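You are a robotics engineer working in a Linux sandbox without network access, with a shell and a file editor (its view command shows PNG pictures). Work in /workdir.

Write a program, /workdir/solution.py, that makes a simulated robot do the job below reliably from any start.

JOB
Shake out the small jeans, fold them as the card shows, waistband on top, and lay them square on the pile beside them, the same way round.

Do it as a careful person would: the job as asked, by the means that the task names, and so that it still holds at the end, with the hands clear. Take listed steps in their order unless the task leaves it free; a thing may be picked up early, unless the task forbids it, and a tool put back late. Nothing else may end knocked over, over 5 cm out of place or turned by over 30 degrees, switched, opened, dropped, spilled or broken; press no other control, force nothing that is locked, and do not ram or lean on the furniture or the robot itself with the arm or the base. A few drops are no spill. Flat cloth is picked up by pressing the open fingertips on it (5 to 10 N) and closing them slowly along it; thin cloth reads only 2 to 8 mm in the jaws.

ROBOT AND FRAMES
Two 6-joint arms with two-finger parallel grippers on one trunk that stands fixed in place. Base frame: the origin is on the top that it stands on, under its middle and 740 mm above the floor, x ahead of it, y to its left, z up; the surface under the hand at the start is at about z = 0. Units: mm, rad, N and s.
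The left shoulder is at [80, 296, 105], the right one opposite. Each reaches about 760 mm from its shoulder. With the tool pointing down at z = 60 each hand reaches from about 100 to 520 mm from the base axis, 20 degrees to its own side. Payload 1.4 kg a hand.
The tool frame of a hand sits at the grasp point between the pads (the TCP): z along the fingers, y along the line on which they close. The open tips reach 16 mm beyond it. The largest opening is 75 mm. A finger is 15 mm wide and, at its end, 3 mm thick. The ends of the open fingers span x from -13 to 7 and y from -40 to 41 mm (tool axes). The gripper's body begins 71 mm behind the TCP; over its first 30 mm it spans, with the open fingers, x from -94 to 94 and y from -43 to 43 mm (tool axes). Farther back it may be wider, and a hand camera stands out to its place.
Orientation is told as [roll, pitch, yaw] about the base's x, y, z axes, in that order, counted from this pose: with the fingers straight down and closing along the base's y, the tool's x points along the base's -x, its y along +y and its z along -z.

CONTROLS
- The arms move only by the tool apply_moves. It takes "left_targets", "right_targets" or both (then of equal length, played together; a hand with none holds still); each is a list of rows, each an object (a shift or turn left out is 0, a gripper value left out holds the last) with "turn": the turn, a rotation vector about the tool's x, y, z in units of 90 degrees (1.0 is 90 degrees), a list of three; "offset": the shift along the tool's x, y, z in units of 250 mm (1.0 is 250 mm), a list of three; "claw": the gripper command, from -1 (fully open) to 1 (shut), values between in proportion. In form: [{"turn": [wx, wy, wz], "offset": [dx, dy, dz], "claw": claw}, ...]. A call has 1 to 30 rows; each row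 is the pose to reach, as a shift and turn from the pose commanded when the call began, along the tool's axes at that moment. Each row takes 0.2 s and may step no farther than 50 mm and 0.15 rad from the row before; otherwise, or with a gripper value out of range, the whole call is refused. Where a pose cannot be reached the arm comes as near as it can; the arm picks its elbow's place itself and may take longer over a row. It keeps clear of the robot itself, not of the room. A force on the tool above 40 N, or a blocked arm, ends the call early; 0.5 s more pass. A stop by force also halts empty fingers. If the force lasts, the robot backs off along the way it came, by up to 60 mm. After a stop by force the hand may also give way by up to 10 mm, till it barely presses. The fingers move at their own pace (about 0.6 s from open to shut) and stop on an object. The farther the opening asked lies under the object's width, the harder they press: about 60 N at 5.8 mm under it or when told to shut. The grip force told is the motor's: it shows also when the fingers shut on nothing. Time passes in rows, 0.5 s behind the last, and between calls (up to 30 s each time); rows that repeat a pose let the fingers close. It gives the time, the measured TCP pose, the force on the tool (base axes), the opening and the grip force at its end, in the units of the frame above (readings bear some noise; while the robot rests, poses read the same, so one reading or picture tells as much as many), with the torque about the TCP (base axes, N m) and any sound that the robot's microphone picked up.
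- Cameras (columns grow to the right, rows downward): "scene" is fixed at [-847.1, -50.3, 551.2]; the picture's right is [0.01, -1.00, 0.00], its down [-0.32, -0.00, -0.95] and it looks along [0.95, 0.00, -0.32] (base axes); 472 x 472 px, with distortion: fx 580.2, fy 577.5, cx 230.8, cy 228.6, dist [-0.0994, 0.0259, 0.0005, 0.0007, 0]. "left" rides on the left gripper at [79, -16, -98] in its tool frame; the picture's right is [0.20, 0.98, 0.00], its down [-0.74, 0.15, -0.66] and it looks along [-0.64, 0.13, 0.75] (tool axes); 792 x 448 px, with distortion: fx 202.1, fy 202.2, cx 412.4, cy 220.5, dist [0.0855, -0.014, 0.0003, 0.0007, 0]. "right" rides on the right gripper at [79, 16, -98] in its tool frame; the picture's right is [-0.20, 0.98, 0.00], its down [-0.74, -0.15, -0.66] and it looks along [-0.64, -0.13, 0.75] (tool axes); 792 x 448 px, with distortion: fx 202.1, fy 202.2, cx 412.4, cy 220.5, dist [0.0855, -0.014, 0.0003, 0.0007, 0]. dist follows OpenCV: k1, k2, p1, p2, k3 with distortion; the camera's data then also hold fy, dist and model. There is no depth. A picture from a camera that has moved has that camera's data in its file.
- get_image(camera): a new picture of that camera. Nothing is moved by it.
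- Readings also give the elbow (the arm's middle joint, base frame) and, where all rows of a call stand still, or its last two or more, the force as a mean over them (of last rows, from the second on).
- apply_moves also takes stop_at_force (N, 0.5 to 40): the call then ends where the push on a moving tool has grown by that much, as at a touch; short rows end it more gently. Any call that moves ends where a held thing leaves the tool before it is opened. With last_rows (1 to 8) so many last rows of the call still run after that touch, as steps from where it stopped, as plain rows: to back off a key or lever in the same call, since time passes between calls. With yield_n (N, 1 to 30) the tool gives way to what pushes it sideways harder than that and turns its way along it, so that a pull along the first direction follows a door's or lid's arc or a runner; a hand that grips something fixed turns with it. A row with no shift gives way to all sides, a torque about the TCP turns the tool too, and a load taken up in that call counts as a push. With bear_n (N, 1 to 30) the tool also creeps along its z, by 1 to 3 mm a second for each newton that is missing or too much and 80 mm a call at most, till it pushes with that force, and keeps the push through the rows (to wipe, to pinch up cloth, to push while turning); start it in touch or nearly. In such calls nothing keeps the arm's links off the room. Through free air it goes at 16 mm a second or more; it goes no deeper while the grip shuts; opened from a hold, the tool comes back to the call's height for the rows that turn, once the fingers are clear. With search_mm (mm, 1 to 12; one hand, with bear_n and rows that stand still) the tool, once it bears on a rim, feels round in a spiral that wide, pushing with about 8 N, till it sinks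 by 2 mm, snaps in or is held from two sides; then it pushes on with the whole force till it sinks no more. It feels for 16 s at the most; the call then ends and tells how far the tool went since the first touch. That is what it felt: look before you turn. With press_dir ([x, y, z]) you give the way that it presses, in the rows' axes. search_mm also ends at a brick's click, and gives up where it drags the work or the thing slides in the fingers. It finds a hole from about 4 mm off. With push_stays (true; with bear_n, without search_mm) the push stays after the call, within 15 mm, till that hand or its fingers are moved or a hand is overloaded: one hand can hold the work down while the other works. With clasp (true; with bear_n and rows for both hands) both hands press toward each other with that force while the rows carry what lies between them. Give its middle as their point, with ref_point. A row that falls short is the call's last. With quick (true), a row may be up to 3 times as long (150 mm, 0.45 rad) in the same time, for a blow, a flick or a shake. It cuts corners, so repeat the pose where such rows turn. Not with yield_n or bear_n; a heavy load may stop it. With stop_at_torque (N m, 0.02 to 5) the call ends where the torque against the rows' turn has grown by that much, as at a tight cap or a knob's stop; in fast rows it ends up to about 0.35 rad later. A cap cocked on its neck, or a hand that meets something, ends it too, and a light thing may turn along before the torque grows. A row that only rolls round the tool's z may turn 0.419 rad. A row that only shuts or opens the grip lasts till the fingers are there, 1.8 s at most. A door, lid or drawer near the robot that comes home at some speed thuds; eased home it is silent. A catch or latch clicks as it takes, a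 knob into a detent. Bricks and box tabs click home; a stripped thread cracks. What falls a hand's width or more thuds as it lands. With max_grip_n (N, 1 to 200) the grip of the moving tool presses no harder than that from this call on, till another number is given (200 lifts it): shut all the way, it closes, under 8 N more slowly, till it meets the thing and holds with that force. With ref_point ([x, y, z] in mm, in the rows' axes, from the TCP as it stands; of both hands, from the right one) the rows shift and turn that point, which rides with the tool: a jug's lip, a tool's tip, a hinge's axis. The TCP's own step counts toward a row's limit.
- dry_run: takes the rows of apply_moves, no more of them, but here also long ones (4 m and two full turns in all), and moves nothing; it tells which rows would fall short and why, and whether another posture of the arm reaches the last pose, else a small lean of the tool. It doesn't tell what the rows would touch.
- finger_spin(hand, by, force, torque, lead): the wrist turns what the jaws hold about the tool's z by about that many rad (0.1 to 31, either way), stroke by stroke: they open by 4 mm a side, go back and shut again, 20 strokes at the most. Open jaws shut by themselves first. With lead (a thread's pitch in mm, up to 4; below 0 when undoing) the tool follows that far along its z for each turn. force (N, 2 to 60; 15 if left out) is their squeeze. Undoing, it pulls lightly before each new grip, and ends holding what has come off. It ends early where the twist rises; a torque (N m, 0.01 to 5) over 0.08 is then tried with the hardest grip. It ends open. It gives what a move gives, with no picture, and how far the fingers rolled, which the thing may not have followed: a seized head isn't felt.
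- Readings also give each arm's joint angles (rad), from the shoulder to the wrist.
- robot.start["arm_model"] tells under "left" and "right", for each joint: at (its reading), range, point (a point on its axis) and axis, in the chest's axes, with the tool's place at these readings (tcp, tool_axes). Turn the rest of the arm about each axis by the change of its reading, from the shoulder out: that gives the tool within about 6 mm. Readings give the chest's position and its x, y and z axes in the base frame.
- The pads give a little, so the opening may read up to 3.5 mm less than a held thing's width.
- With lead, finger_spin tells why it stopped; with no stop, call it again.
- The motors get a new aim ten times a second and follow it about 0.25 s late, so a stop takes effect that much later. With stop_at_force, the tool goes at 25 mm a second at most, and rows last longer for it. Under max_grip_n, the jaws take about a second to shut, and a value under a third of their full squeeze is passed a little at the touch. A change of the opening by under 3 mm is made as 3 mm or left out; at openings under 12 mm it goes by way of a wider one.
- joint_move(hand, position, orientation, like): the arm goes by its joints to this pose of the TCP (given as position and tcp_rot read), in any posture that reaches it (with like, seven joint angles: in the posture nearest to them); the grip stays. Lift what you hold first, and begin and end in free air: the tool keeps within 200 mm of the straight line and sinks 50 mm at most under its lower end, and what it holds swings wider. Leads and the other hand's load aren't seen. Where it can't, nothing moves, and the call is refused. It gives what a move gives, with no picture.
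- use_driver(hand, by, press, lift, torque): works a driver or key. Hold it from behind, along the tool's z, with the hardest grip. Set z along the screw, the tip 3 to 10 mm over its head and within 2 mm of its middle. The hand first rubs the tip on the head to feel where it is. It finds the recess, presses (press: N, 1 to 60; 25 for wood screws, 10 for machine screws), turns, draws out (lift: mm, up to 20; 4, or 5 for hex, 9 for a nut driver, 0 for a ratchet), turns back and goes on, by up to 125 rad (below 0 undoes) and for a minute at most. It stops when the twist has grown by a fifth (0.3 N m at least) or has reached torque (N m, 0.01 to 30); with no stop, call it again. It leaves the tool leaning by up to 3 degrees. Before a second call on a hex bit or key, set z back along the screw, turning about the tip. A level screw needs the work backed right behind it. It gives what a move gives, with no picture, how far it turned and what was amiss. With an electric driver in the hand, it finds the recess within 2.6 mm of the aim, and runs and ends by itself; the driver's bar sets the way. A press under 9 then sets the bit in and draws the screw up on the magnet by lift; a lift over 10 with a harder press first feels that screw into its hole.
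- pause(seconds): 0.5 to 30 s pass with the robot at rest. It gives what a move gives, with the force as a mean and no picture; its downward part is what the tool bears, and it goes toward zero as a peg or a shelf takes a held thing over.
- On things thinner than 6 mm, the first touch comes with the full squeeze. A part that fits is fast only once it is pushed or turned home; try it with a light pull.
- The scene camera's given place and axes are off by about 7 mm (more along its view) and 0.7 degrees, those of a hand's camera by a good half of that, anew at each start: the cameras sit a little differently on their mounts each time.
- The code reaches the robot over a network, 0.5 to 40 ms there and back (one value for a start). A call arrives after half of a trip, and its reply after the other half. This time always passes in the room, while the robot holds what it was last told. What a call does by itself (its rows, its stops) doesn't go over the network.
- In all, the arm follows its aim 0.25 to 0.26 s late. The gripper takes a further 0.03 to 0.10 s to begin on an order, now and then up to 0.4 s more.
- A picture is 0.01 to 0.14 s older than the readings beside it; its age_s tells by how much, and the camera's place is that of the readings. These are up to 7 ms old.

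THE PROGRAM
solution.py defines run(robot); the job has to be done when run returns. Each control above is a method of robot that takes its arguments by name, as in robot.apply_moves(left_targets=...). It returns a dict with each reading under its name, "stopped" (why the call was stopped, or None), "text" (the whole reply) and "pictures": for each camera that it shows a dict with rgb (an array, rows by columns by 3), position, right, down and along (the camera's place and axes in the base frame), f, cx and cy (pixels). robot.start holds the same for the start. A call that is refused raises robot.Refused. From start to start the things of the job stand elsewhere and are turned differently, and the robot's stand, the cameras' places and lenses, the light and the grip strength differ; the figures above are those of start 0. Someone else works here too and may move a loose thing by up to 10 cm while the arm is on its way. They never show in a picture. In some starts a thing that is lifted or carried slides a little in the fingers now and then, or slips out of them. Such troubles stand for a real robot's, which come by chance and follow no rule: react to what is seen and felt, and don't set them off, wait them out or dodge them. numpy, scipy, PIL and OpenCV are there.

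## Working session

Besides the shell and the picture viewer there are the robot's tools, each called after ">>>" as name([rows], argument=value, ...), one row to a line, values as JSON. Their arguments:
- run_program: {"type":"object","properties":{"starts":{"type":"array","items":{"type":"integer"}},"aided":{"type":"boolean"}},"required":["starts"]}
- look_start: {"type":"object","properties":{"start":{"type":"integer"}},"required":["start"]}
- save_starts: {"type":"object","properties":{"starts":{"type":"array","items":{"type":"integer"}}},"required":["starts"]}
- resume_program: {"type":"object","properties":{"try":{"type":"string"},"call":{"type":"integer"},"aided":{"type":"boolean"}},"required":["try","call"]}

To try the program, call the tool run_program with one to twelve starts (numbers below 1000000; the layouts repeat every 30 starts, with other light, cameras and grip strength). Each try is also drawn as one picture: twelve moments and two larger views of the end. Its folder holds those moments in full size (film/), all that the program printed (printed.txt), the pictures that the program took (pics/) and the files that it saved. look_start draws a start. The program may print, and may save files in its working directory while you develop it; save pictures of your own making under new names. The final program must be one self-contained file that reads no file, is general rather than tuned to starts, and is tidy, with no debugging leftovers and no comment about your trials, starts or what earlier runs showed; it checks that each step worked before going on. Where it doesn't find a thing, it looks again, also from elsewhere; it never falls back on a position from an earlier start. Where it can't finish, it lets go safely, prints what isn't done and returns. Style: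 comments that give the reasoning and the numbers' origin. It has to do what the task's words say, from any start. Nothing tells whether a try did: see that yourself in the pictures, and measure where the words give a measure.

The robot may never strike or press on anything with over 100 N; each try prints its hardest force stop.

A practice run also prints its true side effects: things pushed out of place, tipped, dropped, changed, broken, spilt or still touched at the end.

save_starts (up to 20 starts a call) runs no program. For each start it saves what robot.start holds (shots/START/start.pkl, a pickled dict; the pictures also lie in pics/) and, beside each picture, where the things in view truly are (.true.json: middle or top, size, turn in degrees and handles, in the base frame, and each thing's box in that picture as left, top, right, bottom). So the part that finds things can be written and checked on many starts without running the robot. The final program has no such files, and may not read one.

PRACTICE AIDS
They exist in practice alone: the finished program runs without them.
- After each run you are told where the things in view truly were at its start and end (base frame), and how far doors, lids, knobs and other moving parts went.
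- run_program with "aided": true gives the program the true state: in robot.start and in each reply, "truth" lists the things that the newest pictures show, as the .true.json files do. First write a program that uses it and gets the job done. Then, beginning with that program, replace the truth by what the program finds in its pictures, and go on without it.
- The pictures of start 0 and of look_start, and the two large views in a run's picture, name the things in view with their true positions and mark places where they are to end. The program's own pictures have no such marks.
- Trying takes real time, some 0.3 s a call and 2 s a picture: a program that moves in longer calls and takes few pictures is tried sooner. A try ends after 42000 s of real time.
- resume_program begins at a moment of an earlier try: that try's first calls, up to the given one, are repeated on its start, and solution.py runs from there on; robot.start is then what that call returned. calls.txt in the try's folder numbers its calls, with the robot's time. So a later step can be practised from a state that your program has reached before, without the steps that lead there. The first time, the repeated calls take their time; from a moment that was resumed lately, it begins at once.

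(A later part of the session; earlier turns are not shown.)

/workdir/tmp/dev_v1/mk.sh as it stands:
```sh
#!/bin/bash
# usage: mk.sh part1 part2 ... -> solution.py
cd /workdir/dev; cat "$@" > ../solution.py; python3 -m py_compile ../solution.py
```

```bash
cd /workdir; cat fin/a_arms.py fin/b_plan.py
```

```text
"""Shake out the small jeans, fold them leg on leg and in three, and lay them on their pile.

The right hand does the work and the left hand's camera watches. Gravity does the smoothing:
  1. Look round, calibrate both hands on the table's mottling, find the card, the pile and the heap.
  2. Turn back the leg that covers the waistband, take the band's corner, hang the jeans and shake them.
  3. Lay them so that the band's other corner lies free, bring the held one onto it, and grip both.
  4. Hang them again, now leg on leg, draw them out on the table and lay the waist back over the legs.
  5. Pinch the band and the legs under it, lift, and lay the packet on the pile; the hems fold under.
Lengths are in mm, forces in N, and angles in rad unless a name or comment says degrees.
"""
from collections import namedtuple

import cv2
import numpy as np
from scipy import ndimage
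from scipy.linalg import block_diag
from scipy.optimize import least_squares
from scipy.spatial.transform import Rotation


class Trouble(Exception):
    """A step can't go on."""


# ------------------------------------------------------------------ geometry
UP = np.array([0.0, 0.0, 1.0])
TOOL_DOWN = np.diag([-1.0, 1.0, -1.0])
HALF_TURN = np.diag([-1.0, -1.0, 1.0])      # the jaws grip the same when rolled by half a turn


def turn_about(axis, angle):
    """Rotation matrices about a base axis (0, 1, 2) for an array of angles."""
    angle = np.asarray(angle, float)
    i, j = (axis + 1) % 3, (axis + 2) % 3
    R = np.zeros(angle.shape + (3, 3))
    R[..., axis, axis] = 1.0
    R[..., i, i] = R[..., j, j] = np.cos(angle)
    R[..., j, i] = np.sin(angle)
    R[..., i, j] = -R[..., j, i]
    return R


def rpy(roll, pitch, yaw):
    return turn_about(2, yaw) @ turn_about(1, pitch) @ turn_about(0, roll) @ TOOL_DOWN


def rotvec(R):
    return Rotation.from_matrix(R).as_rotvec()


def rotmat(v):
    return Rotation.from_rotvec(v).as_matrix()


def length(v):
    return np.linalg.norm(v, axis=-1)


def bearing(v):
    return float(np.arctan2(v[1], v[0]))


class Frame:
    """Level axes with their origin on the table: x along a bearing, y to its left. Its methods take degrees."""

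    def __init__(self, origin, angle):
        self.origin, self.angle = np.array([origin[0], origin[1], 0.0]), angle
        self.x, self.y, _ = turn_about(2, angle).T

    def at(self, x, y, z=0.0):
        return self.origin + np.stack(np.broadcast_arrays(x, y, z), -1) @ np.array([self.x, self.y, UP])

    def of(self, points):
        offset = np.asarray(points)[..., :2] - self.origin[:2]
        return offset @ self.x[:2], offset @ self.y[:2]

    def moved(self, x, y, turn=0.0):
        return Frame(self.at(x, y), self.angle + np.radians(turn))

    def area(self, xs, ys, z):
        """Nine points that span a level rectangle."""
        return self.at(*np.meshgrid(np.linspace(*xs, 3), np.linspace(*ys, 3)), z).reshape(-1, 3)

    def closing(self, along, tilt=0.0):
        """The tool's turn when it closes along this bearing, the fingers tilted from straight down towards it."""
        return rpy(np.radians(tilt), 0.0, self.angle + np.radians(along - 90))

    def pointing(self, towards, rise, roll=0.0):
        """The tool's turn when it points along this bearing and rises from level; unrolled, its camera is below."""
        return rpy(0.0, -np.radians(90 + rise), self.angle + np.radians(towards)) @ turn_about(2, np.radians(roll))


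# The robot is bolted on askew: the table runs 45 degrees to its right, and y points at the wall behind it.
TABLE = Frame((0.0, 0.0), -np.pi / 4)

# ------------------------------------------------------------------ the arms' geometry
# Lengths are read off robot.start["arm_model"]. Joint angles are counted here from the posture "upper arm
# upright, tool straight down", with the same signs for both arms: turn, shoulder, elbow, pitch, side, roll.
SHOULDER_OUT, SHOULDER_UP, UPPER_ARM, WRIST_DROP = 20.0, 105.0, 264.0, 74.0
FOREARM = np.array([245.0, 0.0, 60.0])
WRIST_TO_TCP = np.array([44.0, 0.0, 166.3])
TIP, FULL_OPEN = 16.0, 75.0         # the fingertips lie TIP beyond the TCP
# The joints' ranges, less 0.06 rad, and less what would stretch the elbow or bring two wrist axes into line.
Q_LOW = np.array([-2.5, -1.47, -1.0, -3.04, -1.3, -2.0])
Q_HIGH = np.array([2.5, 2.0, 1.42, -0.09, 1.3, 2.0])


def wrist_angles(q):
    """The hand's pitch and its two other wrist angles."""
    return np.stack([q[..., 1] + q[..., 2] + q[..., 3], q[..., 4], q[..., 5]], -1)


class Linkage:
    """Where the parts of one arm are at given joint angles; all methods take arrays of postures."""

    def __init__(self, side):
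        self.side, self.sign = side, 1.0 if side == "right" else -1.0
        self.base = np.array([60.0, -300.0 * self.sign, 0.0])
        # What the motors' readings miss, found by calibrate(): an angle for each joint, a shift of the
        # whole arm, and how the camera sits off its told place (three shifts, three turns).
        self.bias, self.shift, self.mount = np.zeros(6), np.zeros(3), np.zeros(6)

    def chain(self, q):
        """Shoulder, elbow, knuckle and wrist points, the wrist link's axes, and the tool's pose."""
        q = np.asarray(q, float) + self.bias
        Ra = turn_about(2, q[..., 0])
        shoulder = self.base + self.shift + Ra @ np.array([SHOULDER_OUT, 0, SHOULDER_UP])
        elbow = shoulder + Ra @ turn_about(1, q[..., 1]) @ (UPPER_ARM * UP)
        knuckle = elbow + Ra @ turn_about(1, q[..., 1] + q[..., 2]) @ FOREARM
        Rw = Ra @ turn_about(1, q[..., 1] + q[..., 2] + q[..., 3])
        wrist = knuckle - Rw @ (WRIST_DROP * UP)
        R = Rw @ turn_about(0, -q[..., 4]) @ turn_about(2, -q[..., 5]) @ TOOL_DOWN
        return shoulder, elbow, knuckle, wrist, Rw, wrist + R @ WRIST_TO_TCP, R

    def pose_at(self, q):
        return self.chain(q)[5:]

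    def reading_at(self, q):
        """The tool's pose as the robot itself reckons it."""
        p, R = self.pose_at(q - self.bias)
        return p - self.shift, R

    def tip_at(self, q):
        p, R = self.pose_at(q)
        return p + TIP * R[..., 2]

    def camera_on(self, p, R):
        """Place and axes (rows: right, down, along) of the hand's camera, from the mount's nominal figures."""
        s = self.sign
        axes = np.array([[-0.202 * s, 0.979, 0.0], [-0.738, -0.152 * s, -0.657], [-0.644, -0.133 * s, 0.754]])
        return p + R @ np.array([79.0, 16.0 * s, -98.0]), axes @ np.swapaxes(R, -1, -2)

    def reach(self, tip, wrist):
        """Joint angles that put the fingertips at a place, given the wrist angles."""
        wrist = wrist + wrist_angles(self.bias)
        Rw = turn_about(1, wrist[..., 0])
        R = Rw @ turn_about(0, -wrist[..., 1]) @ turn_about(2, -wrist[..., 2]) @ TOOL_DOWN
        hand = R @ (WRIST_TO_TCP + TIP * UP) - Rw @ (WRIST_DROP * UP)
        t = tip - self.base - self.shift
        ahead = np.sqrt(np.maximum(t[..., 0] ** 2 + t[..., 1] ** 2 - hand[..., 1] ** 2, 1.0))
        turn = np.arctan2(t[..., 1], t[..., 0]) - np.arctan2(hand[..., 1], ahead)
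        r, z = ahead - hand[..., 0] - SHOULDER_OUT, t[..., 2] - hand[..., 2] - SHOULDER_UP
        a, b, d = UPPER_ARM, length(FOREARM), np.hypot(r, z)
        shoulder = np.arctan2(r, z) - np.arccos(np.clip((a * a + d * d - b * b) / (2 * a * d), -1, 1))
        elbow = np.arctan2(FOREARM[2], FOREARM[0]) + np.arcsin(np.clip((a * a + b * b - d * d) / (2 * a * b), -1, 1))
        pitch = wrist[..., 0] - shoulder - elbow
        return np.stack([turn, shoulder, elbow, pitch, wrist[..., 1], wrist[..., 2]], -1) - self.bias

    def shifted(self, q, by):
        return np.clip(self.reach(self.tip_at(q) + by, wrist_angles(q)), Q_LOW, Q_HIGH)

    def balls_at(self, q, opening=FULL_OPEN):
        """The arm as balls (centres, radii): 0-3 fingers, 4-10 gripper, 11-12 camera, 13-15 wrist, then links."""
        shoulder, elbow, knuckle, wrist, Rw, p, R = self.chain(q)
        h, s = opening / 2, self.sign
        hand = np.array([[-3, h + 2, 10, 6], [-3, -h - 2, 10, 6], [-10, h + 7, -25, 15], [-10, -h - 7, -25, 15],
                         [-18, h + 11, -62, 20], [-18, -h - 11, -62, 20], [-68, h + 11, -66, 17],
                         [-68, -h - 11, -66, 17], [-44, 30, -88, 34], [-44, -30, -88, 34], [-44, 0, -130, 33],
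                         [88, 16 * s, -104, 22], [30, 10 * s, -115, 14]])
        heel = elbow + turn_about(2, q[..., 0]) @ turn_about(1, q[..., 1] + q[..., 2]) @ (FOREARM * UP)
        links = [wrist, wrist + Rw @ np.array([52.0, 0, 0]), knuckle]
        links += [knuckle + (heel - knuckle) * k for k in (0.25, 0.5, 0.75, 1.0)]
        links += [elbow + (shoulder - elbow) * k for k in (0.0, 0.25, 0.5, 0.75, 1.0)]
        links.append(np.broadcast_to(self.base + 40 * UP, shoulder.shape))
        centres = np.concatenate([p[..., None, :] + hand[:, :3] @ np.swapaxes(R, -1, -2), np.stack(links, -2)], -2)
        return centres, np.r_[hand[:, 3], 36, 40, 42, 32, 32, 34, 42, 48, 38, 33, 33, 44, 40]


# ------------------------------------------------------------------ keeping clear
# The robot's own mast and bases, the wall and the card's shape, as the pictures show them.
MAST_FOOT, MAST_AXIS = 52.0, np.array([-0.34, 0.0, 0.94])       # radius of its foot; it leans back
BASE_BOX = np.array([45.0, 110.0, 85.0])                        # half extents of the space round an arm's base
LINK_MARGIN = np.r_[np.zeros(16), np.full(10, 35.0)]            # the robot keeps links this much farther apart
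WALL = 480.0
CARD_HALF, CARD_DEPTH, CARD_TOP, CARD_LEAN = 210.0, 195.0, 265.0, np.radians(32)
FOLDED_LENGTH, FOLDED_WIDTH = 230.0, 160.0                      # as printed on the card

Card = namedtuple("Card", "foot half")                          # foot: x along its lower edge, from the middle
Pile = namedtuple("Pile", "middle length width top")            # middle: x towards the waistbands


class Room:
    """What the arms must keep off."""

    def __init__(self):
        # Until the card is found, all the back of the table counts as taken.
        self.card, self.pile = Card(TABLE.moved(380, 160), 340.0), None

    def card_gap(self, p):
        (x, y), z = self.card.foot.of(p), p[..., 2]
        face = np.max([z * np.sin(CARD_LEAN) - y * np.cos(CARD_LEAN), y - CARD_DEPTH, z - CARD_TOP], 0)
        return np.hypot(np.maximum(face, 0), np.maximum(abs(x) - self.card.half, 0))

    def pile_gap(self, p):
        x, y = self.pile.middle.of(p)
        outside = np.stack([abs(x) - self.pile.length / 2, abs(y) - self.pile.width / 2, p[..., 2] - self.pile.top], -1)
        return length(np.maximum(outside, 0))

    def clearance(self, arm, q, opening, floor=None):
        """Least gap round an arm. Without a floor to stay above, the fingers may meet the table and the pile."""
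        balls, radii = arm.balls_at(q, opening)

        def apart(part, centres, sizes):
            far = length(balls[..., part, None, :] - centres[..., None, :, :])
            return (far - sizes).min(-1) - radii[part]

        free, hand = slice(4 if floor is None else 0, 16), slice(0, 13)
        on_mast = 40 * UP + np.maximum(balls @ MAST_AXIS - 40, 0)[..., None] * MAST_AXIS
        outward = turn_about(2, q[..., 0])[..., 0]
        others, sizes = arm.other.balls
        gaps = [balls[..., free, 2] - radii[free] - (floor or 0.0),
                self.card_gap(balls) - radii - 12,                                  # its place is known to about 10 mm
                WALL - TABLE.of(balls)[1] - radii,
                length(balls - on_mast) - np.where(balls[..., 2] < 90 + radii, MAST_FOOT, 28) - radii,
                length(np.maximum(abs(balls[..., hand, :] - arm.base) - BASE_BOX, 0)) - radii[hand],
                apart(hand, balls[..., 20:, :], radii[20:]),                        # hand and upper arm
                apart(slice(11, 12), balls[..., 16:19, :], radii[16:19]),           # camera and forearm
                apart(slice(0, 20), others, sizes + LINK_MARGIN) - LINK_MARGIN[:20] - 8,
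                # With the wrist near the axis of the arm's base, a small step of the tool would swing the whole arm.
                ((balls[..., 13, :] - arm.base) * outward).sum(-1, keepdims=True) - 75]
        if self.pile is not None:
            gaps.append(self.pile_gap(balls[..., free, :]) - radii[free] - 5)
        return np.concatenate(gaps, -1).min(-1)


# ------------------------------------------------------------------ planning
WRIST_GRID = np.stack(np.meshgrid(np.arange(-2.6, 0.9, 0.22), np.linspace(-1.25, 1.25, 11),
                                  np.linspace(-1.95, 1.95, 17), indexing="ij"), -1)

# A point of a path. The wrist often can't give the turn that is wanted, so weights say how much each of the
# tool's three axes matters there, and slack how far the fingertips may stray.
Knot = namedtuple("Knot", "tip turn weights slack")


def steer(arm, knots, start=None):
    """Joint angles that take the fingertips through knots that lie close together.

    Dynamic programming over a grid of wrist angles finds the best way roughly; least squares then make it
    smooth and exact. Without a start, the arm may begin in any posture.
    """
    n = len(knots)
    tips, turns, slack = (np.array([getattr(k, part) for k in knots], float) for part in ("tip", "turn", "slack"))
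    weights = np.array([np.broadcast_to(k.weights, 3) for k in knots], float)

    def misfit(q, i, most=np.inf):
        p, R = arm.pose_at(q)
        gap = arm.room.clearance(arm, q, 12.0)
        askew = (R - turns[i]) * np.sqrt(np.minimum(weights[i], most))[..., None, :]
        crowded = np.stack([np.maximum(25 - gap, 0) / 30, np.maximum(7 - gap, 0) / 1.5], -1)    # 25 is good, 7 a must
        return np.concatenate([(p + TIP * R[..., 2] - tips[i]) / slack[i][..., None],
                               askew.reshape(q.shape[:-1] + (9,)), crowded], -1)

    total, back = 0.0 if start is None else 4 * ((WRIST_GRID - wrist_angles(start)) ** 2).sum(-1), []
    for i in range(n):
        back.append([])
        for axis in range(3 if i else 0):
            moves = np.stack([ndimage.shift(total, np.eye(3)[axis] * d, order=0, cval=1e9) + 0.2 * d * d
                              for d in range(-2, 3)])
            back[i].append(moves.argmin(0) - 2)
            total = moves.min(0)
        q = arm.reach(tips[i], WRIST_GRID)
        beyond = np.maximum(np.maximum(Q_LOW - q, q - Q_HIGH), 0).sum(-1)
        near, cost = beyond < 0.4, 400 + 400 * beyond
        cost[near] = np.minimum((misfit(q[near], i, 12.0)[:, 3:] ** 2).sum(-1), 300) + 100 * beyond[near]
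        total = total + cost
    cell, wrist = list(np.unravel_index(total.argmin(), total.shape)), []
    for steps in back[::-1]:
        wrist.insert(0, WRIST_GRID[tuple(cell)])
        for axis in reversed(range(len(steps))):
            cell[axis] -= steps[axis][tuple(cell)]
    rough = np.clip(arm.reach(tips, np.array(wrist)), Q_LOW + 1e-3, Q_HIGH - 1e-3)

    every = np.arange(n)
    links = 1.5 * np.kron(np.eye(n) - np.eye(n, k=-1), np.eye(6))[6 * (start is None):]
    anchor = np.zeros(len(links))
    if start is not None:
        anchor[:6] = 1.5 * start

    def jacobian(x):
        r = misfit(x.reshape(n, 6) + 1e-4 * np.eye(7, 6)[:, None], every)
        return np.vstack([block_diag(*np.moveaxis((r[:6] - r[6]) / 1e-4, 0, -1)), links])

    fit = least_squares(lambda x: np.r_[misfit(x.reshape(n, 6), every).ravel(), links @ x - anchor], rough.ravel(),
                        jacobian, bounds=(np.tile(Q_LOW, n), np.tile(Q_HIGH, n)), max_nfev=25, ftol=3e-3)
    return fit.x.reshape(n, 6)


def filled(knots):
    """For each knot, the points that lead up to it from the one before, 45 mm or 0.4 rad apart."""
    legs = [knots[:1]]
    for a, b in zip(knots, knots[1:]):
        turn = rotvec(a.turn.T @ b.turn)
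        n = max(1, round(max(length(b.tip - a.tip) / 45, length(turn) / 0.4)))
        legs.append([Knot(a.tip + (b.tip - a.tip) * k, a.turn @ rotmat(turn * k),
                          np.power(a.weights, 1 - k) * np.power(b.weights, k), a.slack + (b.slack - a.slack) * k)
                     for k in np.arange(1, n + 1) / n])
    return legs


def plan(arm, knots, start=None):
    """A way through knots: for each of them a leg, the postures that lead up to it."""
    legs = filled(knots)
    q = steer(arm, sum(legs, []), start)
    if arm.room.clearance(arm, q, 12.0).min() < -3:
        raise Trouble("there is no room for the arm")
    return np.split(q, np.cumsum([len(leg) for leg in legs])[:-1])


def free_way(arm, start, goal, floor):
    """Postures through which an arm gets from one posture to another in free air."""
    def gap(q):
        return arm.room.clearance(arm, q, FULL_OPEN, floor)

    def free(a, b):
        # 14 mm all round; where an end of the way has less, the arm must draw away from there.
        k = np.linspace(0, 1, 20)[:, None]
        q = a[..., None, :] * (1 - k) + b[..., None, :] * k
        need = np.min([gap(end) - 0.5 + 25 * abs(q - end).max(-1) for end in (start, goal)], 0)
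        return (gap(q) > np.minimum(need, 14.0)).all(-1)

    if free(start, goal):
        return [goal]
    rng = np.random.default_rng(0)
    for spread in (0.25, 0.4, 0.6, 0.6, 0.9, 0.9):
        via = np.clip(start + (goal - start) * rng.random((200, 1)) + rng.normal(0, spread, (200, 6)), Q_LOW, Q_HIGH)
        via = via[free(start, via)]
        via = via[free(via, goal)]
        if len(via):
            far = abs(via - start).max(1) + abs(via - goal).max(1) + 0.2 * abs(via - (start + goal) / 2).sum(1)
            return [via[far.argmin()], goal]
    raise Trouble("the %s arm has no free way" % arm.side)
```

```bash
cd /workdir; cat fin/c_move.py fin/f_grip.py
```

```text
# ------------------------------------------------------------------ moving
ROW_MM, ROW_RAD = 49.0, 0.147       # just under the longest row allowed
PEEK = 14.0                         # an opening at which the fingers hide little of the hand's picture
STIFFNESS = np.array([80e3, 80e3, 80e3, 10e3, 10e3, 10e3])      # of the soft joints, N mm per rad of lag


class Arm(Linkage):
    """One arm of the robot. It is commanded by joint angles, so that every row is within reach."""

    def __init__(self, robot, room, side):
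        super().__init__(side)
        self.robot, self.room, self.other = robot, room, None
        self.read(robot.start)
        self.aim, self.opening = self.joints, FULL_OPEN
        self.sent = self.reading            # the pose that the next rows count from
        self.first_picture = dict(robot.start["pictures"][side], side=side, joints=self.joints)

    def read(self, reply):
        angle, s = reply[self.side + "_joint angles"], self.sign
        self.joints = np.array([s * angle[0], angle[1], angle[3] - np.pi / 2, angle[4] - np.pi / 2,
                                s * (angle[5] - np.pi / 2), s * angle[6]])
        self.reading = np.array(reply[self.side + "_position"], float), rpy(*reply[self.side + "_tcp_rot"])
        self.width = float(reply[self.side + "_gripper_width"])
        self.balls = self.balls_at(self.joints, self.width)

    @property
    def tip(self):
        return self.tip_at(self.joints)

    @property
    def here(self):
        """The knot at which a way from the present aim begins."""
        return Knot(self.tip_at(self.aim), self.pose_at(self.aim)[1], 2, 5)

    def plan(self, knots):
        return plan(self, [self.here] + knots, start=self.aim)[1:]

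    def row_sizes(self, q, mm=ROW_MM, rad=ROW_RAD):
        """How many rows each step of a joint path is worth."""
        p, R = self.reading_at(q)
        turns = rotvec(np.swapaxes(R[:-1], 1, 2) @ R[1:])
        return np.maximum(length(np.diff(p, axis=0)) / mm, length(turns) / rad)

    def paced(self, postures, mm=45.0):
        """Even rows from the present aim through these postures."""
        q = np.vstack([self.aim, *postures])
        fine = np.vstack([q[:1]] + [np.linspace(a, b, 21)[1:] for a, b in zip(q, q[1:])])
        gone = np.r_[0, self.row_sizes(fine, mm, 0.94 * ROW_RAD).cumsum()]
        marks = np.linspace(0, gone[-1], max(int(np.ceil(gone[-1])), 1) + 1)[1:]
        return list(np.stack([np.interp(marks, gone, joint) for joint in fine.T], -1))

    def play(self, goals, quick=False):
        """Go through postures, or pairs of a posture and an opening, a row each; steps too long are split."""
        rows = [np.r_[self.aim, self.opening]]
        for goal in goals:
            goal = np.r_[goal] if isinstance(goal, tuple) else np.r_[goal, rows[-1][6]]
            before = np.r_[rows[-1][:6], goal[6]]
            size = 8 * self.row_sizes(np.linspace(before[:6], goal[:6], 9)).max() / (3 if quick else 1)
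            rows += list(np.linspace(before, goal, max(int(np.ceil(size)), 1) + 1)[1:])
        for first in range(1, len(rows), 30):
            self.send(np.array(rows[first:first + 30]), quick)

    def send(self, rows, quick):
        p0, R0 = self.sent
        targets = [{"offset": (R0.T @ (p - p0) / 250).tolist(), "turn": (rotvec(R0.T @ R) / (np.pi / 2)).tolist(),
                    "claw": float(np.clip(1 - 2 * opening / FULL_OPEN, -1, 1))}
                   for p, R, opening in zip(*self.reading_at(rows[:, :6]), rows[:, 6])]
        reply = self.robot.apply_moves(**{self.side + "_targets": targets}, **({"quick": True} if quick else {}))
        self.read(reply)
        self.aim, self.opening, self.sent = rows[-1, :6], rows[-1, 6], self.reading_at(rows[-1, :6])
        fault = reply["stopped"] or ("out of reach" in reply["text"] and "a pose was out of reach")
        if fault:
            self.aim, self.sent = self.joints, self.reading
            raise Trouble("the %s arm was stopped (%s)" % (self.side, fault))

    def follow(self, legs, mm=45.0, trim=(0.0, 0.0)):
        """Go along the legs of a way at so many mm a row. The trim (see settle) changes evenly on the way."""
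        q = np.vstack(legs)
        self.play(self.paced([q + np.linspace(trim[0] + np.zeros(6), trim[1], len(q) + 1)[1:]], mm))

    def way_to(self, goal, opening, floor=85.0):
        """Rows of a free way to a posture, with the fingers over floor (the heap is 75 mm high)."""
        return [(q, opening) for q in self.paced(free_way(self, self.aim, np.asarray(goal, float), floor))]

    def go(self, goal):
        self.play(self.way_to(goal, PEEK))

    def settle(self, tries=2):
        """The soft joints rest off their aim: aim beyond till they read what was asked. Returns that trim."""
        wanted = self.aim
        for _ in range(tries):
            if length(self.tip - self.tip_at(wanted)) > 2.0:
                self.play([self.aim + 0.85 * (wanted - self.joints)] * 2)
        return self.aim - wanted

    def pressing(self, q, force):
        """The aim at which a hand that rests in this posture pushes down with this force."""
        levers = (self.tip_at(q + 1e-4 * np.eye(6)) - self.tip_at(q))[:, 2] / 1e-4
        return np.clip(q - force * levers / STIFFNESS, Q_LOW - 0.04, Q_HIGH + 0.04)

    def picture(self):
        """A new picture, with the camera's pose corrected by what is known of the arm's bias."""
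        pic = dict(self.robot.get_image(camera=self.side)["pictures"][self.side], side=self.side, joints=self.joints)
        return corrected(self, pic, 0.0, 0.0, self.mount)


# ------------------------------------------------------------------ gripping
# A way to pinch cloth off the table. One fingertip presses on it at the spot, at this height, and stays there. The
# other begins an opening away along the spot's x, lower by drop (tilting the tool by up to so many degrees), and
# sweeps the cloth in. The hand stands still once the jaws are a bunch apart. hand turns the tool about the grip.
Grip = namedtuple("Grip", "spot height opening drop tilt bunch force hand")


def jaws(grip, width, above=0.0, weights=100.0, slack=0.5, tilt=None):
    """The knot for a grip's jaws at this width."""
    if tilt is None:
        tilt = min(np.degrees(np.arcsin(min(grip.drop / width, 1.0))), grip.tilt)
    turn = grip.spot.closing(0, -tilt)
    return Knot(grip.spot.at(0, 0, grip.height + above) + turn[:, 1] * width / 2, turn @ grip.hand, weights, slack)


def closing(grip):
    """Openings and knots that shut a grip slowly; the fingers trail their order by 3 mm."""
    return [(w, jaws(grip, max(w + 3, grip.bunch))) for w in np.r_[np.arange(grip.opening - 8, 0, -8.0), 0.0, 0.0]]


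def touch_down(arm, q, force):
    """From just above a posture, come down to it and press. Returns the trim found on the way."""
    trim = arm.settle()
    arm.play([arm.shifted(q, 10 * UP) + trim, q + trim, arm.pressing(q + trim, force - 1)])
    return trim


def stroke(arm, postures, openings, force):
    """Work the jaws while the fingertips press. A slight wiggle keeps each row from waiting for the fingers."""
    rows = [(arm.pressing(arm.shifted(q, 0.7 * (-1) ** k * arm.pose_at(q)[1][:, 0]), force), opening)
            for k, (q, opening) in enumerate(zip(postures, openings))]
    try:
        arm.play(rows)
    except Trouble:     # cloth that gives way in the jaws can be taken for a lost hold; the width tells the truth
        arm.play(rows[-2:])


def lifting(grip):
    return [jaws(grip, grip.bunch, 5, 30, 1), jaws(grip, grip.bunch, 45, 5, 2)]


def pinch(arm, grip, chart, then):
    """Make a grip and return the way on, up and through the knots then; None if the cloth left its place in the chart."""
    down = [jaws(grip, grip.opening, *how) for how in ((85, (4, 1, 1), 4), (40, 20, 1), (0, 60, 1))]
    way = plan(arm, down + lifting(grip) + then)
    openings, knots = zip(*closing(grip))
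    q = steer(arm, [jaws(grip, grip.opening), *knots], way[2][-1])
    arm.play(arm.way_to(way[0][-1], PEEK, 70.0))
    if changed(chart, Chart(arm.picture(), chart.height), grip.spot.origin) > 0.08:
        return None
    arm.play([(way[1][-1], grip.opening)] + [arm.shifted(q[0], 22 * UP)] * 2)
    trim = touch_down(arm, q[0], grip.force)
    stroke(arm, q[1:] + trim, openings, grip.force)
    return way[3:]


def let_go(arm, way, opening, mm=30.0):
    """Ease off, open the jaws and leave along a way."""
    arm.play([(arm.shifted(arm.aim, 5 * UP), opening)] * 2 + arm.paced(way, mm))


def backing_off(knot):
    """Knots that draw the fingers out along themselves, so that they drag nothing, and then up."""
    tip, turn = knot.tip, knot.turn
    return [Knot(tip - back * turn[:, 2] + up * UP, turn, weights, slack)
            for back, up, weights, slack in ((20, 6, 3, 2), (55, 15, 3, 2), (55, 75, 0.3, 6))]


def check_hold(arm):
    if arm.width < 1.2:     # shut on nothing, the jaws read 0; one layer of denim reads 2
        raise Trouble("the jeans slipped out of the hand")


def shake(arm):
    """Two quick dips of a hand's breadth drop the creases out of what hangs from the hand."""
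    high, low = arm.aim, arm.shifted(arm.aim, -70 * UP)
    arm.play([low, low, high, high] * 2 + [high] * 2, quick=True)
    check_hold(arm)
```

```bash
cd /workdir; cat fin/d_cam.py fin/e_find.py
```

```text
# ------------------------------------------------------------------ seeing
# What the hand hides of the right camera's picture with the jaws at PEEK (pixels); the left one is its mirror image.
HAND_OUTLINE = np.array([(390, 196), (430, 180), (508, 280), (526, 330), (562, 328), (562, 448), (284, 448),
                         (284, 360), (330, 328), (334, 293)])


def axes_of(pic):
    return np.array([pic["right"], pic["down"], pic["along"]], float)


def pixels(pic, sights):
    """Where directions in the camera's axes fall in its picture; those behind or far beside it fall outside."""
    depth = sights[..., 2]
    x, y = sights[..., 0] / np.maximum(depth, 1e-6), sights[..., 1] / np.maximum(depth, 1e-6)
    k1, k2, p1, p2, k3 = pic["dist"]
    r2 = x * x + y * y
    g = 1 + r2 * (k1 + r2 * (k2 + r2 * k3))
    u = pic["f"] * (x * g + 2 * p1 * x * y + p2 * (r2 + 2 * x * x)) + pic["cx"]
    v = pic["fy"] * (y * g + p1 * (r2 + 2 * y * y) + 2 * p2 * x * y) + pic["cy"]
    return np.where(((depth < 1) | (r2 > 4.4))[..., None], -1e4, np.stack([u, v], -1))      # the lens model ends at 4.4


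def unhidden(side, shape):
    """Where a hand's picture shows the room."""
    free = np.zeros(shape[:2], np.uint8)
    free[2:-2, 2:-2] = 1
    return cv2.fillPoly(free, [HAND_OUTLINE * [-1, 1] + [825, 0] if side == "left" else HAND_OUTLINE], 0)


def sampled(pic, points):
    """The colours that a picture shows at a grid of places, and which of them it sees."""
    rgb = cv2.GaussianBlur(pic["rgb"].astype(np.float32), (0, 0), 0.6)
    uv = pixels(pic, (points - pic["position"]) @ axes_of(pic).T).astype(np.float32)
    seen = cv2.remap(unhidden(pic["side"], rgb.shape), uv, None, cv2.INTER_NEAREST) > 0
    return cv2.remap(rgb, uv, None, cv2.INTER_LINEAR), seen


class Chart:
    """A picture redrawn as seen from straight above; what lies at the given height comes out true to place."""
    CELL = 2.0
    POINTS = TABLE.at(*np.meshgrid(np.arange(-200, 1000, CELL), np.arange(-280, 500, CELL), indexing="ij"))

    def __init__(self, pic, height):
        self.height = height
        self.rgb, self.seen = sampled(pic, self.POINTS + height * UP)
        self.seen &= length((self.POINTS - pic["position"])[..., :2]) < 2.0 * pic["position"][2]    # not too slanting
        # Blue against red, counted from the light table's, doesn't change with shade or colour cast.
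        blue, light = np.log((self.rgb[..., 2] + 8) / (self.rgb[..., 0] + 8)), self.rgb.sum(-1)
        if not self.seen.any():
            raise Trouble("the camera doesn't show the table")
        self.blue = blue - np.median(blue[self.seen & (light >= np.percentile(light[self.seen], 70))])
        self.light = light / (np.percentile(light[self.seen], 80) + 1)
        # Denim has 0.3 to 0.6; closing bridges its yellow stitches.
        self.denim = ndimage.binary_closing(self.seen & (ndimage.gaussian_filter(self.blue, 0.7) > 0.14), iterations=2)


def viewpoint(arm, points, avoid=()):
    """A posture from which the hand's camera sees all these points, from as near and as steeply as it can."""
    lens = arm.robot.start["pictures"][arm.side]
    free = ndimage.distance_transform_edt(unhidden(arm.side, lens["rgb"].shape))

    def merit(q):
        place, axes = arm.camera_on(*arm.pose_at(q))
        sight = points - place[:, None]
        far, uv = length(sight), pixels(lens, sight @ np.swapaxes(axes, 1, 2))
        margin = ndimage.map_coordinates(free, [uv[..., 1], uv[..., 0]], order=0)
        balls, radii = arm.balls_at(q)
        balls = balls[:, None, 16:] - place[:, None, None]
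        along = np.clip((balls * sight[:, :, None]).sum(-1) / far[..., None] ** 2, 0, 1)
        hidden = (length(balls - along[..., None] * sight[:, :, None]) < radii[16:]).any(-1)
        sharp = (sight[..., 2] / far) ** 2 * 400 / np.maximum(far, 220)
        value = (np.clip(margin / 20, 0, 1) * ~hidden * (3 + sharp)).mean(-1) - 0.1 * abs(q - arm.aim).max(-1)
        for taken in avoid:
            value -= np.maximum(1 - length(place - taken) / 120, 0)
        return np.where(arm.room.clearance(arm, q, PEEK, 110.0) > 22, value, -9)

    rng = np.random.default_rng(0)
    q = rng.uniform([-1.0, -1.2, -1.0, -1.6, -1.2, -1.95], [1.0, 0.8, 1.0, -0.12, 1.2, 1.95], (2500, 6))
    q[:, 0] += bearing(points.mean(0) - arm.base)
    for spread in (0.3, 0.2, 0.1):
        best = q[np.argsort(-merit(q))[:12]]
        q = np.vstack([best, np.repeat(best, 50, 0) + rng.normal(0, spread, (600, 6))])
        q = np.clip(q, Q_LOW + 0.03, Q_HIGH - 0.03)
    return q[merit(q).argmax()]


def look_for(arm, points, find, name):
    """What find makes of a picture of these points. While it gives None, the hand looks again from elsewhere."""
    places = []
    for _ in range(3):
        arm.go(viewpoint(arm, points, places))
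        pic = arm.picture()
        found = find(pic)
        if found is not None:
            return found
        places.append(pic["position"])
        points = points + 0.3 * (points - points.mean(0))
    raise Trouble("%s was not found" % name)


# ------------------------------------------------------------------ calibration
# The hand lies degrees from where it is read, which is centimetres in a picture from 40 cm. The table's mottling
# must look the same from every posture; that gives the joints' hidden angles, and so the true camera and fingertips.
def corrected(arm, pic, bias, shift, mount):
    """A picture as told by the robot, with its camera where a further bias and shift and this mount put it."""
    p0, R0 = arm.reading_at(pic["joints"])
    p1, R1 = arm.pose_at(pic["joints"] + bias)
    off = arm.camera_on(p1 + shift + R1 @ mount[:3], R1)[0] - arm.camera_on(p0, R0)[0]
    right, down, along = axes_of(pic) @ (R1 @ rotmat(mount[3:]) @ R0.T).T
    return dict(pic, position=pic["position"] + off, right=right, down=down, along=along)


def mottling(chart):
    """The fine pattern of the bare table, and where it shows."""
    light = np.log(chart.light + 0.03)
    bare = chart.seen & (ndimage.gaussian_filter(light, 1) > -0.4) & (abs(ndimage.gaussian_filter(chart.blue, 1.5)) < 0.07)
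    bare = cv2.erode(bare.astype(np.float32), np.ones((9, 9)))
    fine, broad = (cv2.GaussianBlur(light * bare, (0, 0), s) / (cv2.GaussianBlur(bare, (0, 0), s) + 1e-4)
                   for s in (1.2, 4))
    spots = (fine - broad) * bare
    return np.clip(spots / (np.sqrt((spots ** 2).sum() / (bare.sum() + 1)) + 1e-6), -3, 3).astype(np.float32), bare


def same_spots(first, second, search, half=20):
    """Pairs of places where two mottlings show the same patch of table; search and half count cells."""
    (a, a_bare), (b, b_bare), pairs, wide = first, second, [], half + search
    for i in range(wide, a.shape[0] - wide, half):
        for j in range(wide, a.shape[1] - wide, half):
            patch = np.s_[i - half:i + half + 1, j - half:j + half + 1]
            if min(a_bare[patch].mean(), b_bare[patch].mean()) < 0.5:
                continue
            fit = cv2.matchTemplate(b[i - wide:i + wide + 1, j - wide:j + wide + 1], a[patch], cv2.TM_CCORR_NORMED)
            r, c = np.unravel_index(fit.argmax(), fit.shape)
            if fit[r, c] > 0.35 and 0 < r < 2 * search and 0 < c < 2 * search:
                dr, dc = ((v[0] - v[2]) / (2 * (v[0] + v[2]) - 4 * v[1] - 1e-9)
                          for v in (fit[r - 1:r + 2, c], fit[r, c - 1:c + 2]))
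                off = (r + dr - search) * TABLE.x + (c + dc - search) * TABLE.y
                pairs.append([Chart.POINTS[i, j], Chart.POINTS[i, j] + Chart.CELL * off])
    return np.reshape(pairs, (-1, 2, 3))


def calibrate(arm, pics, known=()):
    """Find an arm's bias from pictures taken before any was known; returns them corrected, or None.

    The first picture is the one from the start. Corrected pictures of the other hand tie the two arms together.
    """
    home = pics[0]["joints"]
    level = 4.0 if known else 1e-3
    # How large each unknown may be, by the robot's description: degrees at the wrist, millimetres elsewhere.
    spread = np.r_[1e-4, 0.008, 0.008, 0.05, 0.05, 0.05, level, level, 4.0, [2.0] * 3, [0.005] * 3]

    def model(x):
        # The fingertips are read nearly right where the arm starts, which ties the chart to the base.
        x = x * spread
        return x[:6], arm.pose_at(home)[0] - arm.pose_at(home + x[:6])[0] + x[6:9], x[9:]

    def views(x):
        return [corrected(arm, pic, *model(x)) for pic in pics] + list(known)

    def on_table(pic, sights):
        d = sights @ axes_of(pic)
        return (pic["position"] - d * pic["position"][2] / d[:, 2:])[:, :2]

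    def gaps(x):
        now = views(x)
        return np.concatenate([on_table(now[i], a) - on_table(now[j], b) for i, j, a, b in links])

    def misfit(x, scale):
        g = gaps(x) / scale
        size = length(g)[:, None] + 1e-9
        return np.r_[0.5 * (g / size * np.sqrt(np.log1p(size ** 2))).ravel(), x]      # false pairs count little

    x = np.zeros(len(spread))
    for search, scales in ((32, (12.0, 4.0)), (10, (2.5,)), (5, (1.5,))):
        now, links = views(x), []
        patterns = [mottling(Chart(pic, 0.0)) for pic in now]
        for i, j in ((i, j) for i in range(len(now)) for j in range(min(i, len(pics)))):
            pairs = same_spots(patterns[i], patterns[j], search)
            links.append((i, j, *((pairs[:, k] - now[n]["position"]) @ axes_of(now[n]).T for k, n in enumerate((i, j)))))
        if sum(len(link[2]) for link in links) < 25:
            return None
        for scale in scales:
            x = least_squares(misfit, x, args=(scale,), max_nfev=30).x
    if np.median(length(gaps(x))) > 4.0:        # a good fit leaves about a cell
        return None
    now = views(x)
    arm.bias, arm.shift, arm.mount = model(x)
    return now[:len(pics)]


# ------------------------------------------------------------------ finding things
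def agreement(pics, points, contrast):
    """How well pictures from different places agree on the marks at a grid of points; only a true surface scores."""
    marks = []
    for pic in pics:
        rgb, seen = sampled(pic, points)
        light = np.log(rgb[..., 0] + 10)
        spots = cv2.GaussianBlur(light, (0, 0), 0.8) - cv2.GaussianBlur(light, (0, 0), 2.0)
        marks.append(np.tanh(spots / contrast) * ndimage.binary_erosion(seen, iterations=4, border_value=1))
    return np.sum(marks, 0) ** 2 - np.square(marks).sum(0)


def find_card(pics):
    """The card: the leaning plane on which the pictures agree about its print."""
    def columns(foot, cell):
        x, s = np.meshgrid(np.arange(-400, 400, cell), np.arange(0, CARD_TOP / np.cos(CARD_LEAN), cell))
        return x[0], agreement(pics, foot.at(x, s * np.sin(CARD_LEAN), s * np.cos(CARD_LEAN)), 0.15).sum(0)

    foot = TABLE.moved(380, 240)        # the middle of the back of the table
    for cell, step, n in ((8.0, 16.0, 6), (4.0, 5.0, 2)):
        feet = [foot.moved(0, i * step, j * step / 4.4) for i in range(-n, n + 1) for j in range(-n, n + 1)]
        foot = max(feet, key=lambda f: columns(f, cell)[1].sum())
    x, score = columns(foot, cell)
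    first, last = (x[np.argmax(np.cumsum(score) > share * score.sum())] for share in (0.06, 0.94))
    if 280 < last - first < 460:        # the print fills most of its width, but is not quite centred
        return Card(foot.moved((first + last) / 2 + 15, 0), CARD_HALF + 20)


def patches(room, denim):
    """The points of each piece of denim that lies in front of the card, whose print is blue too."""
    denim = denim & (room.card.foot.of(Chart.POINTS)[1] < 20) & (length(Chart.POINTS) > MAST_FOOT)
    labels, n = ndimage.label(ndimage.binary_fill_holes(ndimage.binary_opening(denim, iterations=2)))
    pieces = [Chart.POINTS[labels == k + 1] for k in range(n)]
    return [piece for piece in pieces if area(piece) > 12000]       # a third of a folded pair


def area(points):
    return len(points) * Chart.CELL ** 2


def patch_near(room, chart, place):
    """The piece of denim that lies nearest to a place; no points if there is none."""
    return min(patches(room, chart.denim), key=lambda piece: length(piece - place).min(), default=np.zeros((0, 3)))


def box(points):
    """The smallest rectangle round some points: axes at its middle with x along it, its length and its width."""
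    middle, size, angle = cv2.minAreaRect(points[:, :2].astype(np.float32))
    return Frame(middle, np.radians(angle + 90 * (size[1] > size[0]))), max(size), min(size)


def squareness(points):
    return area(points) / np.prod(box(points)[1:])


def cloth_in(room, pics):
    """The pieces of denim on which most of the pictures agree, the squarest first."""
    charts = [Chart(pic, 15.0) for pic in pics]
    agreed = 2 * np.sum([chart.denim for chart in charts], 0) > np.sum([chart.seen for chart in charts], 0)
    return sorted(patches(room, agreed & (TABLE.of(Chart.POINTS)[0] > 25)), key=squareness, reverse=True)


def find_pile(room, pic, near, top):
    """The pile that stands near a place, if its top lies at this height."""
    chart = Chart(pic, top)
    points = patch_near(room, chart, near)
    if room.pile and area(points) > 1.2 * room.pile.length * room.pile.width:       # the jeans lie close behind its edge
        points = points[room.pile_gap(points) < 5]
    if not len(points):
        return None
    middle, long, wide = box(points)
    if abs(long - FOLDED_LENGTH) > 45 or abs(wide - FOLDED_WIDTH) > 50:
        return None
    # The least blue spots are the yellow stitches and the label, and they crowd at the waistband.
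    x, y = middle.of(Chart.POINTS)
    inner = (abs(x) < long / 2 - 14) & (abs(y) < wide / 2 - 45)
    stitches = x[inner & (chart.blue < np.percentile(chart.blue[inner], 4))]
    return Pile(middle.moved(0, 0, 180 * (np.median(stitches) < 0)), long, wide, top)


def pile_top(pics, near):
    """The height at which the pictures agree on the stitches of the top pair."""
    x, y = np.meshgrid(np.arange(-150, 150, 2.5), np.arange(-150, 150, 2.5))
    return max(np.arange(30, 130, 3.0), key=lambda z: agreement(pics, Frame(near, 0).at(x, y, z), 0.05).sum())


def heap_axes(points):
    """Axes at the middle of the heap, with x pointing away from the leg that trails out of it."""
    middle = points.mean(0)
    far = length(points - middle)
    leg = points[(far > far.max() - 110) & (length(points - points[far.argmax()]) < 180)]
    return Frame(middle, bearing(middle - leg.mean(0)))


def outermost(points, direction, depth):
    far = points @ direction
    return points[far > far.max() - depth].mean(0)


def find_corner(points, guess, span, depth, doubt):
    """A corner of cloth within doubt of a guess, as axes: x along its straight edge, y into the cloth.

    The edge is fitted over a span of x; the corner is where a strip of this depth along the edge ends.
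    """
    marks = np.arange(*span, 5.0)
    for _ in range(2):
        x, y = guess.of(points)
        rim = np.array([y[(abs(y) < doubt) & (abs(x - m) < 2.5)].min(initial=doubt) for m in marks]) - Chart.CELL / 2
        a, b = least_squares(lambda k: k[0] + k[1] * marks - rim, [np.median(rim), 0], loss="cauchy", f_scale=2.0).x
        straight = np.mean((abs(a + b * marks - rim) < 4) & (abs(rim) < doubt - 4))
        guess = guess.moved(0, a, np.degrees(np.arctan(b)))
        x, y = guess.of(points)
        strip = x[(y > 4) & (y < depth) & (abs(x) < doubt)]
        if len(strip) < 10:
            return None
        end = np.percentile(strip, 2)
        guess = guess.moved(end, 0)
    if straight > 0.6 and abs(end) < doubt / 2:
        return guess


def opening_angle(points, corner):
    """The angle of a corner in degrees, from how much of a ring round it is cloth."""
    far = length(points - corner)
    return 360 * area(points[(far > 20) & (far < 55)]) / (np.pi * (55 ** 2 - 20 ** 2))


def find_band(chart, points, towards_fold):
    """Axes where the edge of the band, laid back on the legs, crosses their middle line; x points at the fold."""
    middle, long, _ = box(points)
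    middle = middle.moved(0, 0, 180 * (middle.x @ towards_fold < 0))
    near = length(Chart.POINTS - middle.origin) < 110
    cells, blue = Chart.POINTS[near], chart.blue[near]

    def blueness(line):
        x, y = line.of(cells)
        return blue[(abs(x) < 7) & (abs(y - 10) < 28)].mean()

    # Its two rows of yellow stitches, 20 mm inside the edge, make the least blue stripe across the cloth.
    lines = [middle.moved(x, 0, turn) for x in range(-50, 70, 2) for turn in range(-15, 16, 5)]
    scores = [blueness(line) for line in lines]
    if long < 2 * FOLDED_LENGTH and min(scores) < np.median(scores) - 0.05:
        return Frame(lines[np.argmin(scores)].origin, middle.angle).moved(-20, 0)


def changed(before, after, place):
    """The share of the table round a place that one chart shows bare and the other well inside the cloth."""
    both = before.seen & after.seen & (length(Chart.POINTS - place) < 150)
    wide, now = (ndimage.binary_dilation(chart.denim | ~chart.seen, iterations=6) for chart in (before, after))
    return (both & ((after.denim & ~wide) | (before.denim & ~now))).sum() / (both.sum() + 1)
```

```bash
cd /workdir; cat dev/tail.py dev/x4.py dev/mk.sh dev/dry.sh; ls dev; ls runs | tail -30
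```

```text
# ================================================================== development only
import os, sys, time, pickle, traceback
T0=time.time(); LOG=open('log.txt','w'); REC=[]; ARMS={}; STATE={'t':0,'cpu':time.process_time()}
START=int(os.getcwd().split('start')[-1].split('_')[0]); N=START//30%12
def log(*a): print(*a,file=LOG,flush=True)
STEPS='survey peel take_corner spread join_corners halve draw_out fold_waist_back lay_on_pile tidy after_run give_up run'.split()
def where():
    f=sys._getframe(1); names=[]
    while f:
        names.append(f.f_code.co_name); f=f.f_back
    k=min(names.index(s) for s in STEPS if s in names)
    sub=[n for n in names[:k] if n in('shake','stroke','let_go','touch_down','pinch','look_at_jeans','look_at_pile','sighted','look_for')]
    return names[k]+('.'+sub[-1 if 'look' in sub[0] else 0] if sub else '')
def I(*v): return np.round(np.hstack(v)).astype(int).tolist()
def uvz(p,F=TABLE): p=np.r_[p,0][:3]; return I(*F.of(p),p[2])
def show(v):
    if isinstance(v,Frame): return 'F%s@%.0f'%(uvz(v.origin)[:2],np.degrees(v.angle-TABLE.angle))
    if isinstance(v,np.ndarray): return str(uvz(v)) if v.shape==(3,) else 'pts%d'%(len(v)*4)
    if isinstance(v,tuple): return '('+' '.join(map(show,v))+')'
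    return '%.3g'%v if isinstance(v,(float,int,np.number)) else str(v) if v is None else type(v).__name__
def dump():
    pickle.dump((REC,{s:(a.bias,a.shift,a.mount) for s,a in ARMS.items()}),open('rec.pkl','wb'))
class Spy:
    def __init__(s,robot): s.r=robot; s.start=robot.start; s.Refused=robot.Refused
    def apply_moves(s,**k):
        cpu=time.process_time()-STATE['cpu']; r=s.r.apply_moves(**k); STATE.update(last=r,cpu=time.process_time(),used=cpu); return r
    def get_image(s,camera,extra=''):
        r=s.r.get_image(camera=camera); T=r.get('truth') or []; t=([t for t in T if t['name']=='small jeans'] or [None])[0]; R=ARMS['right']; tag=where()+extra
        REC.append(dict(r['pictures'][camera],rgb=None,side=camera,joints=ARMS[camera].joints if camera in ARMS else None,tag=tag,truth=t,tip=R.tip,width=R.width,turn=R.pose_at(R.joints)[1]))
        log('PIC',len(REC)-1,tag,camera,'tip',uvz(R.tip),'w',R.width,*([[uvz(k) for k in t['own_corners']+[t['neck']]],'top',t['top_z']] if t else [])); dump()
        return r
def snap(extra,*cams):
    for c in cams or ('left',): ARMS['right'].robot.get_image(c,'+'+extra)
def wrap(owner,name,after):
    f=owner[name] if isinstance(owner,dict) else getattr(owner,name)
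    def g(*a,**k):
        r=f(*a,**k); v=after(r,*a,**k); return r if v is None else v[0]
    owner.__setitem__(name,g) if isinstance(owner,dict) else setattr(owner,name,g)
G=globals()
wrap(Arm,'__init__',lambda r,a,*_:ARMS.__setitem__(a.side,a))
_send=Arm.send
def send(a,rows,quick):
    try: _send(a,rows,quick)
    finally:
        L=STATE['last']; log('  move',where(),a.side[0],len(rows),'t',L['t'],'cpu %.1f'%STATE['used'],'wall',round(time.time()-T0),'tip',uvz(a.tip),'err',I(np.array(uvz(a.tip))-uvz(a.tip_at(rows[-1,:6]))),'F',I(L[a.side+'_force']),'w',a.width,L['stopped'] or '',*[l for l in L['text'].split('\n') if 'reach' in l or 'sound' in l or 'heard' in l])
Arm.send=send
def planned(way,arm,knots,start=None):
    q=np.array([l[-1] for l in way]); R=arm.pose_at(q)[1]
    log('  plan',where(),'gap',I(arm.room.clearance(arm,np.vstack(way),12.).min()),'tip',I(length(arm.tip_at(q)-[k.tip for k in knots])),'turn',['/'.join(map(str,I(np.degrees(np.arccos(np.clip((r*k.turn).sum(0),-1,1)))))) for r,k in zip(R,knots)])
wrap(G,'plan',planned)
for n in 'find_card find_pile pile_top heap_axes find_corner opening_angle changed free_corner find_legs lane_in outermost find_band'.split()+G.get('MORE',[]):
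    if n in G: wrap(G,n,lambda r,*a,n=n,**k:log('SEE',n,show(r)))
wrap(G,'calibrate',lambda r,a,*_:log('CAL',a.side,r is not None,np.degrees(a.bias).round(1),a.shift.round(1)))
wrap(G,'stroke',lambda r,a,q,w,f:(log('HELD',where(),a.width),snap('shut','right'))[2:] or None)
wrap(G,'shake',lambda r,a:snap('hang','left','scene'))
wrap(Arm,'follow',lambda r,a,*_,**k:snap('f') if a.side=='right' else None)
wrap(G,'let_go',lambda r,*a:snap('free'))
_run=run
def run(robot):
    try:
        _run(Spy(robot))
        if 'after_run' in G: after_run()
    except Exception:
        log(traceback.format_exc()); print('crash',traceback.format_exc().split('\n')[-2])
    dump()
NIP=(18,21)[N%2]; log('PAR nip',NIP); STATE['drags']=0
VAR=[(90,110),(60,140),(90,140),(60,110)]
def set_az():
    roll,az=VAR[(N//2+STATE['drags'])%4]; STATE['az']='%d/%d'%(roll,az); d=az-90
    HOIST[:]=[(-40,-40,200,90,-55,roll,0.5,12),(-80,0,400,90,-15,roll,0.5,12),(-200,0,620,95,20,roll,0.5,10),(-510,0,665,az,20,roll)]
    DRAG[:]=[(-410,0,615,90+.9*d,15,roll),(-310,0,578,90+.7*d,12,roll),(-200,0,500,90+.35*d,8,.9*roll),(-80,0,400,90,5,.7*roll),(20,0,305,90,3,.5*roll),(60,0,240,90,0,25)]
def draw_out(arm, lane):
    for widest in (0, 0, 150, 155, 170):
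        set_az(); STATE['drags']+=1
        arm.follow(arm.plan([holding(lane, *k) for k in HOIST[STATE['drags']>1:]]))
        shake(arm)
        way = arm.plan([holding(lane, *k) for k in DRAG])
        trim = arm.settle(1)
        arm.follow(way, 36, (trim, 0.5 * trim))
        check_hold(arm)
        legs, width = find_legs(arm.room, arm.other.picture(), lane); log('DRAG',STATE['az'],show(legs),width)
        if width < widest:
            return legs, 0.5 * trim
    raise Trouble("the legs would not lie on each other")
def after_run():
    a=ARMS['right']; p=a.room.pile; v=viewpoint(a,p.middle.area((-150,150),(-125,125),100)); a.play(a.way_to(v,PEEK,150.)); a.picture(); snap('side'); log('END',REC[-1]['truth'])
#!/bin/bash
# usage: mk.sh [dev parts] -> solution.py from fin/*.py and the dev parts
cd /workdir; cat fin/*.py > solution.py; for f in "$@"; do cat dev/$f.py >> solution.py; done; python3 -m py_compile solution.py
#!/bin/bash
# dry.sh s1 s2 : kinematic dry runs
cd /workdir; for s in "$@"; do python3 dev/fake.py $s & done; wait
for s in "$@"; do echo "== $s"; grep -v "  move\|^PIC\|^HELD\|^SEE\|^CAL" tmp/fake_start$s/log.txt | cut -c1-${C:-300}; grep "  move" tmp/fake_start$s/log.txt | tail -1; grep -o "cpu [0-9.]*" tmp/fake_start$s/log.txt | awk '{s+=$2} END {print "cpu",s}'; done
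air.py
an.py
arm.py
base.py
base_v1.py
cal.py
crops.py
dbg.py
dry.sh
e1.py
e10.py
e11.py
e12.py
e13.py
e14.py
e15.py
e16.py
e17.py
e18.py
e19.py
e2.py
e20.py
e3.py
e4.py
e5.py
e6.py
e7.py
e8.py
e9.py
fake.py
fakesee.py
front.py
g_steps_v1.txt
grid.py
h0.py
kin.py
last.py
late.py
lay30.py
mid.py
mk.sh
mont.py
p1.py
p2.py
p3.py
p4.py
p5.py
p6.py
p7.py
plan.py
pv.py
q1.py
q2.py
q3.py
q4.py
q5.py
q6.py
q7.py
q8.py
r1.py
r2.py
r3.py
reg.py
reg2.py
see.py
sm.py
tagpics.py
tail.py
tools.py
upright.py
v.py
view.py
vis.py
w1.py
w2.py
w3.py
w4.py
w5.py
w6.py
w7.py
x0.py
x1.py
x2.py
x3.py
x4.py
zoom.py
029_start301
029_start32
029_start341
029_start62
029_start66
029_start97
030_start105
030_start134
030_start153
030_start200
030_start210
030_start261
030_start27
030_start282
030_start305
030_start32
030_start352
030_start83
031_start105
031_start134
031_start153
031_start200
031_start210
031_start261
031_start27
031_start282
031_start305
031_start32
031_start352
031_start83
```

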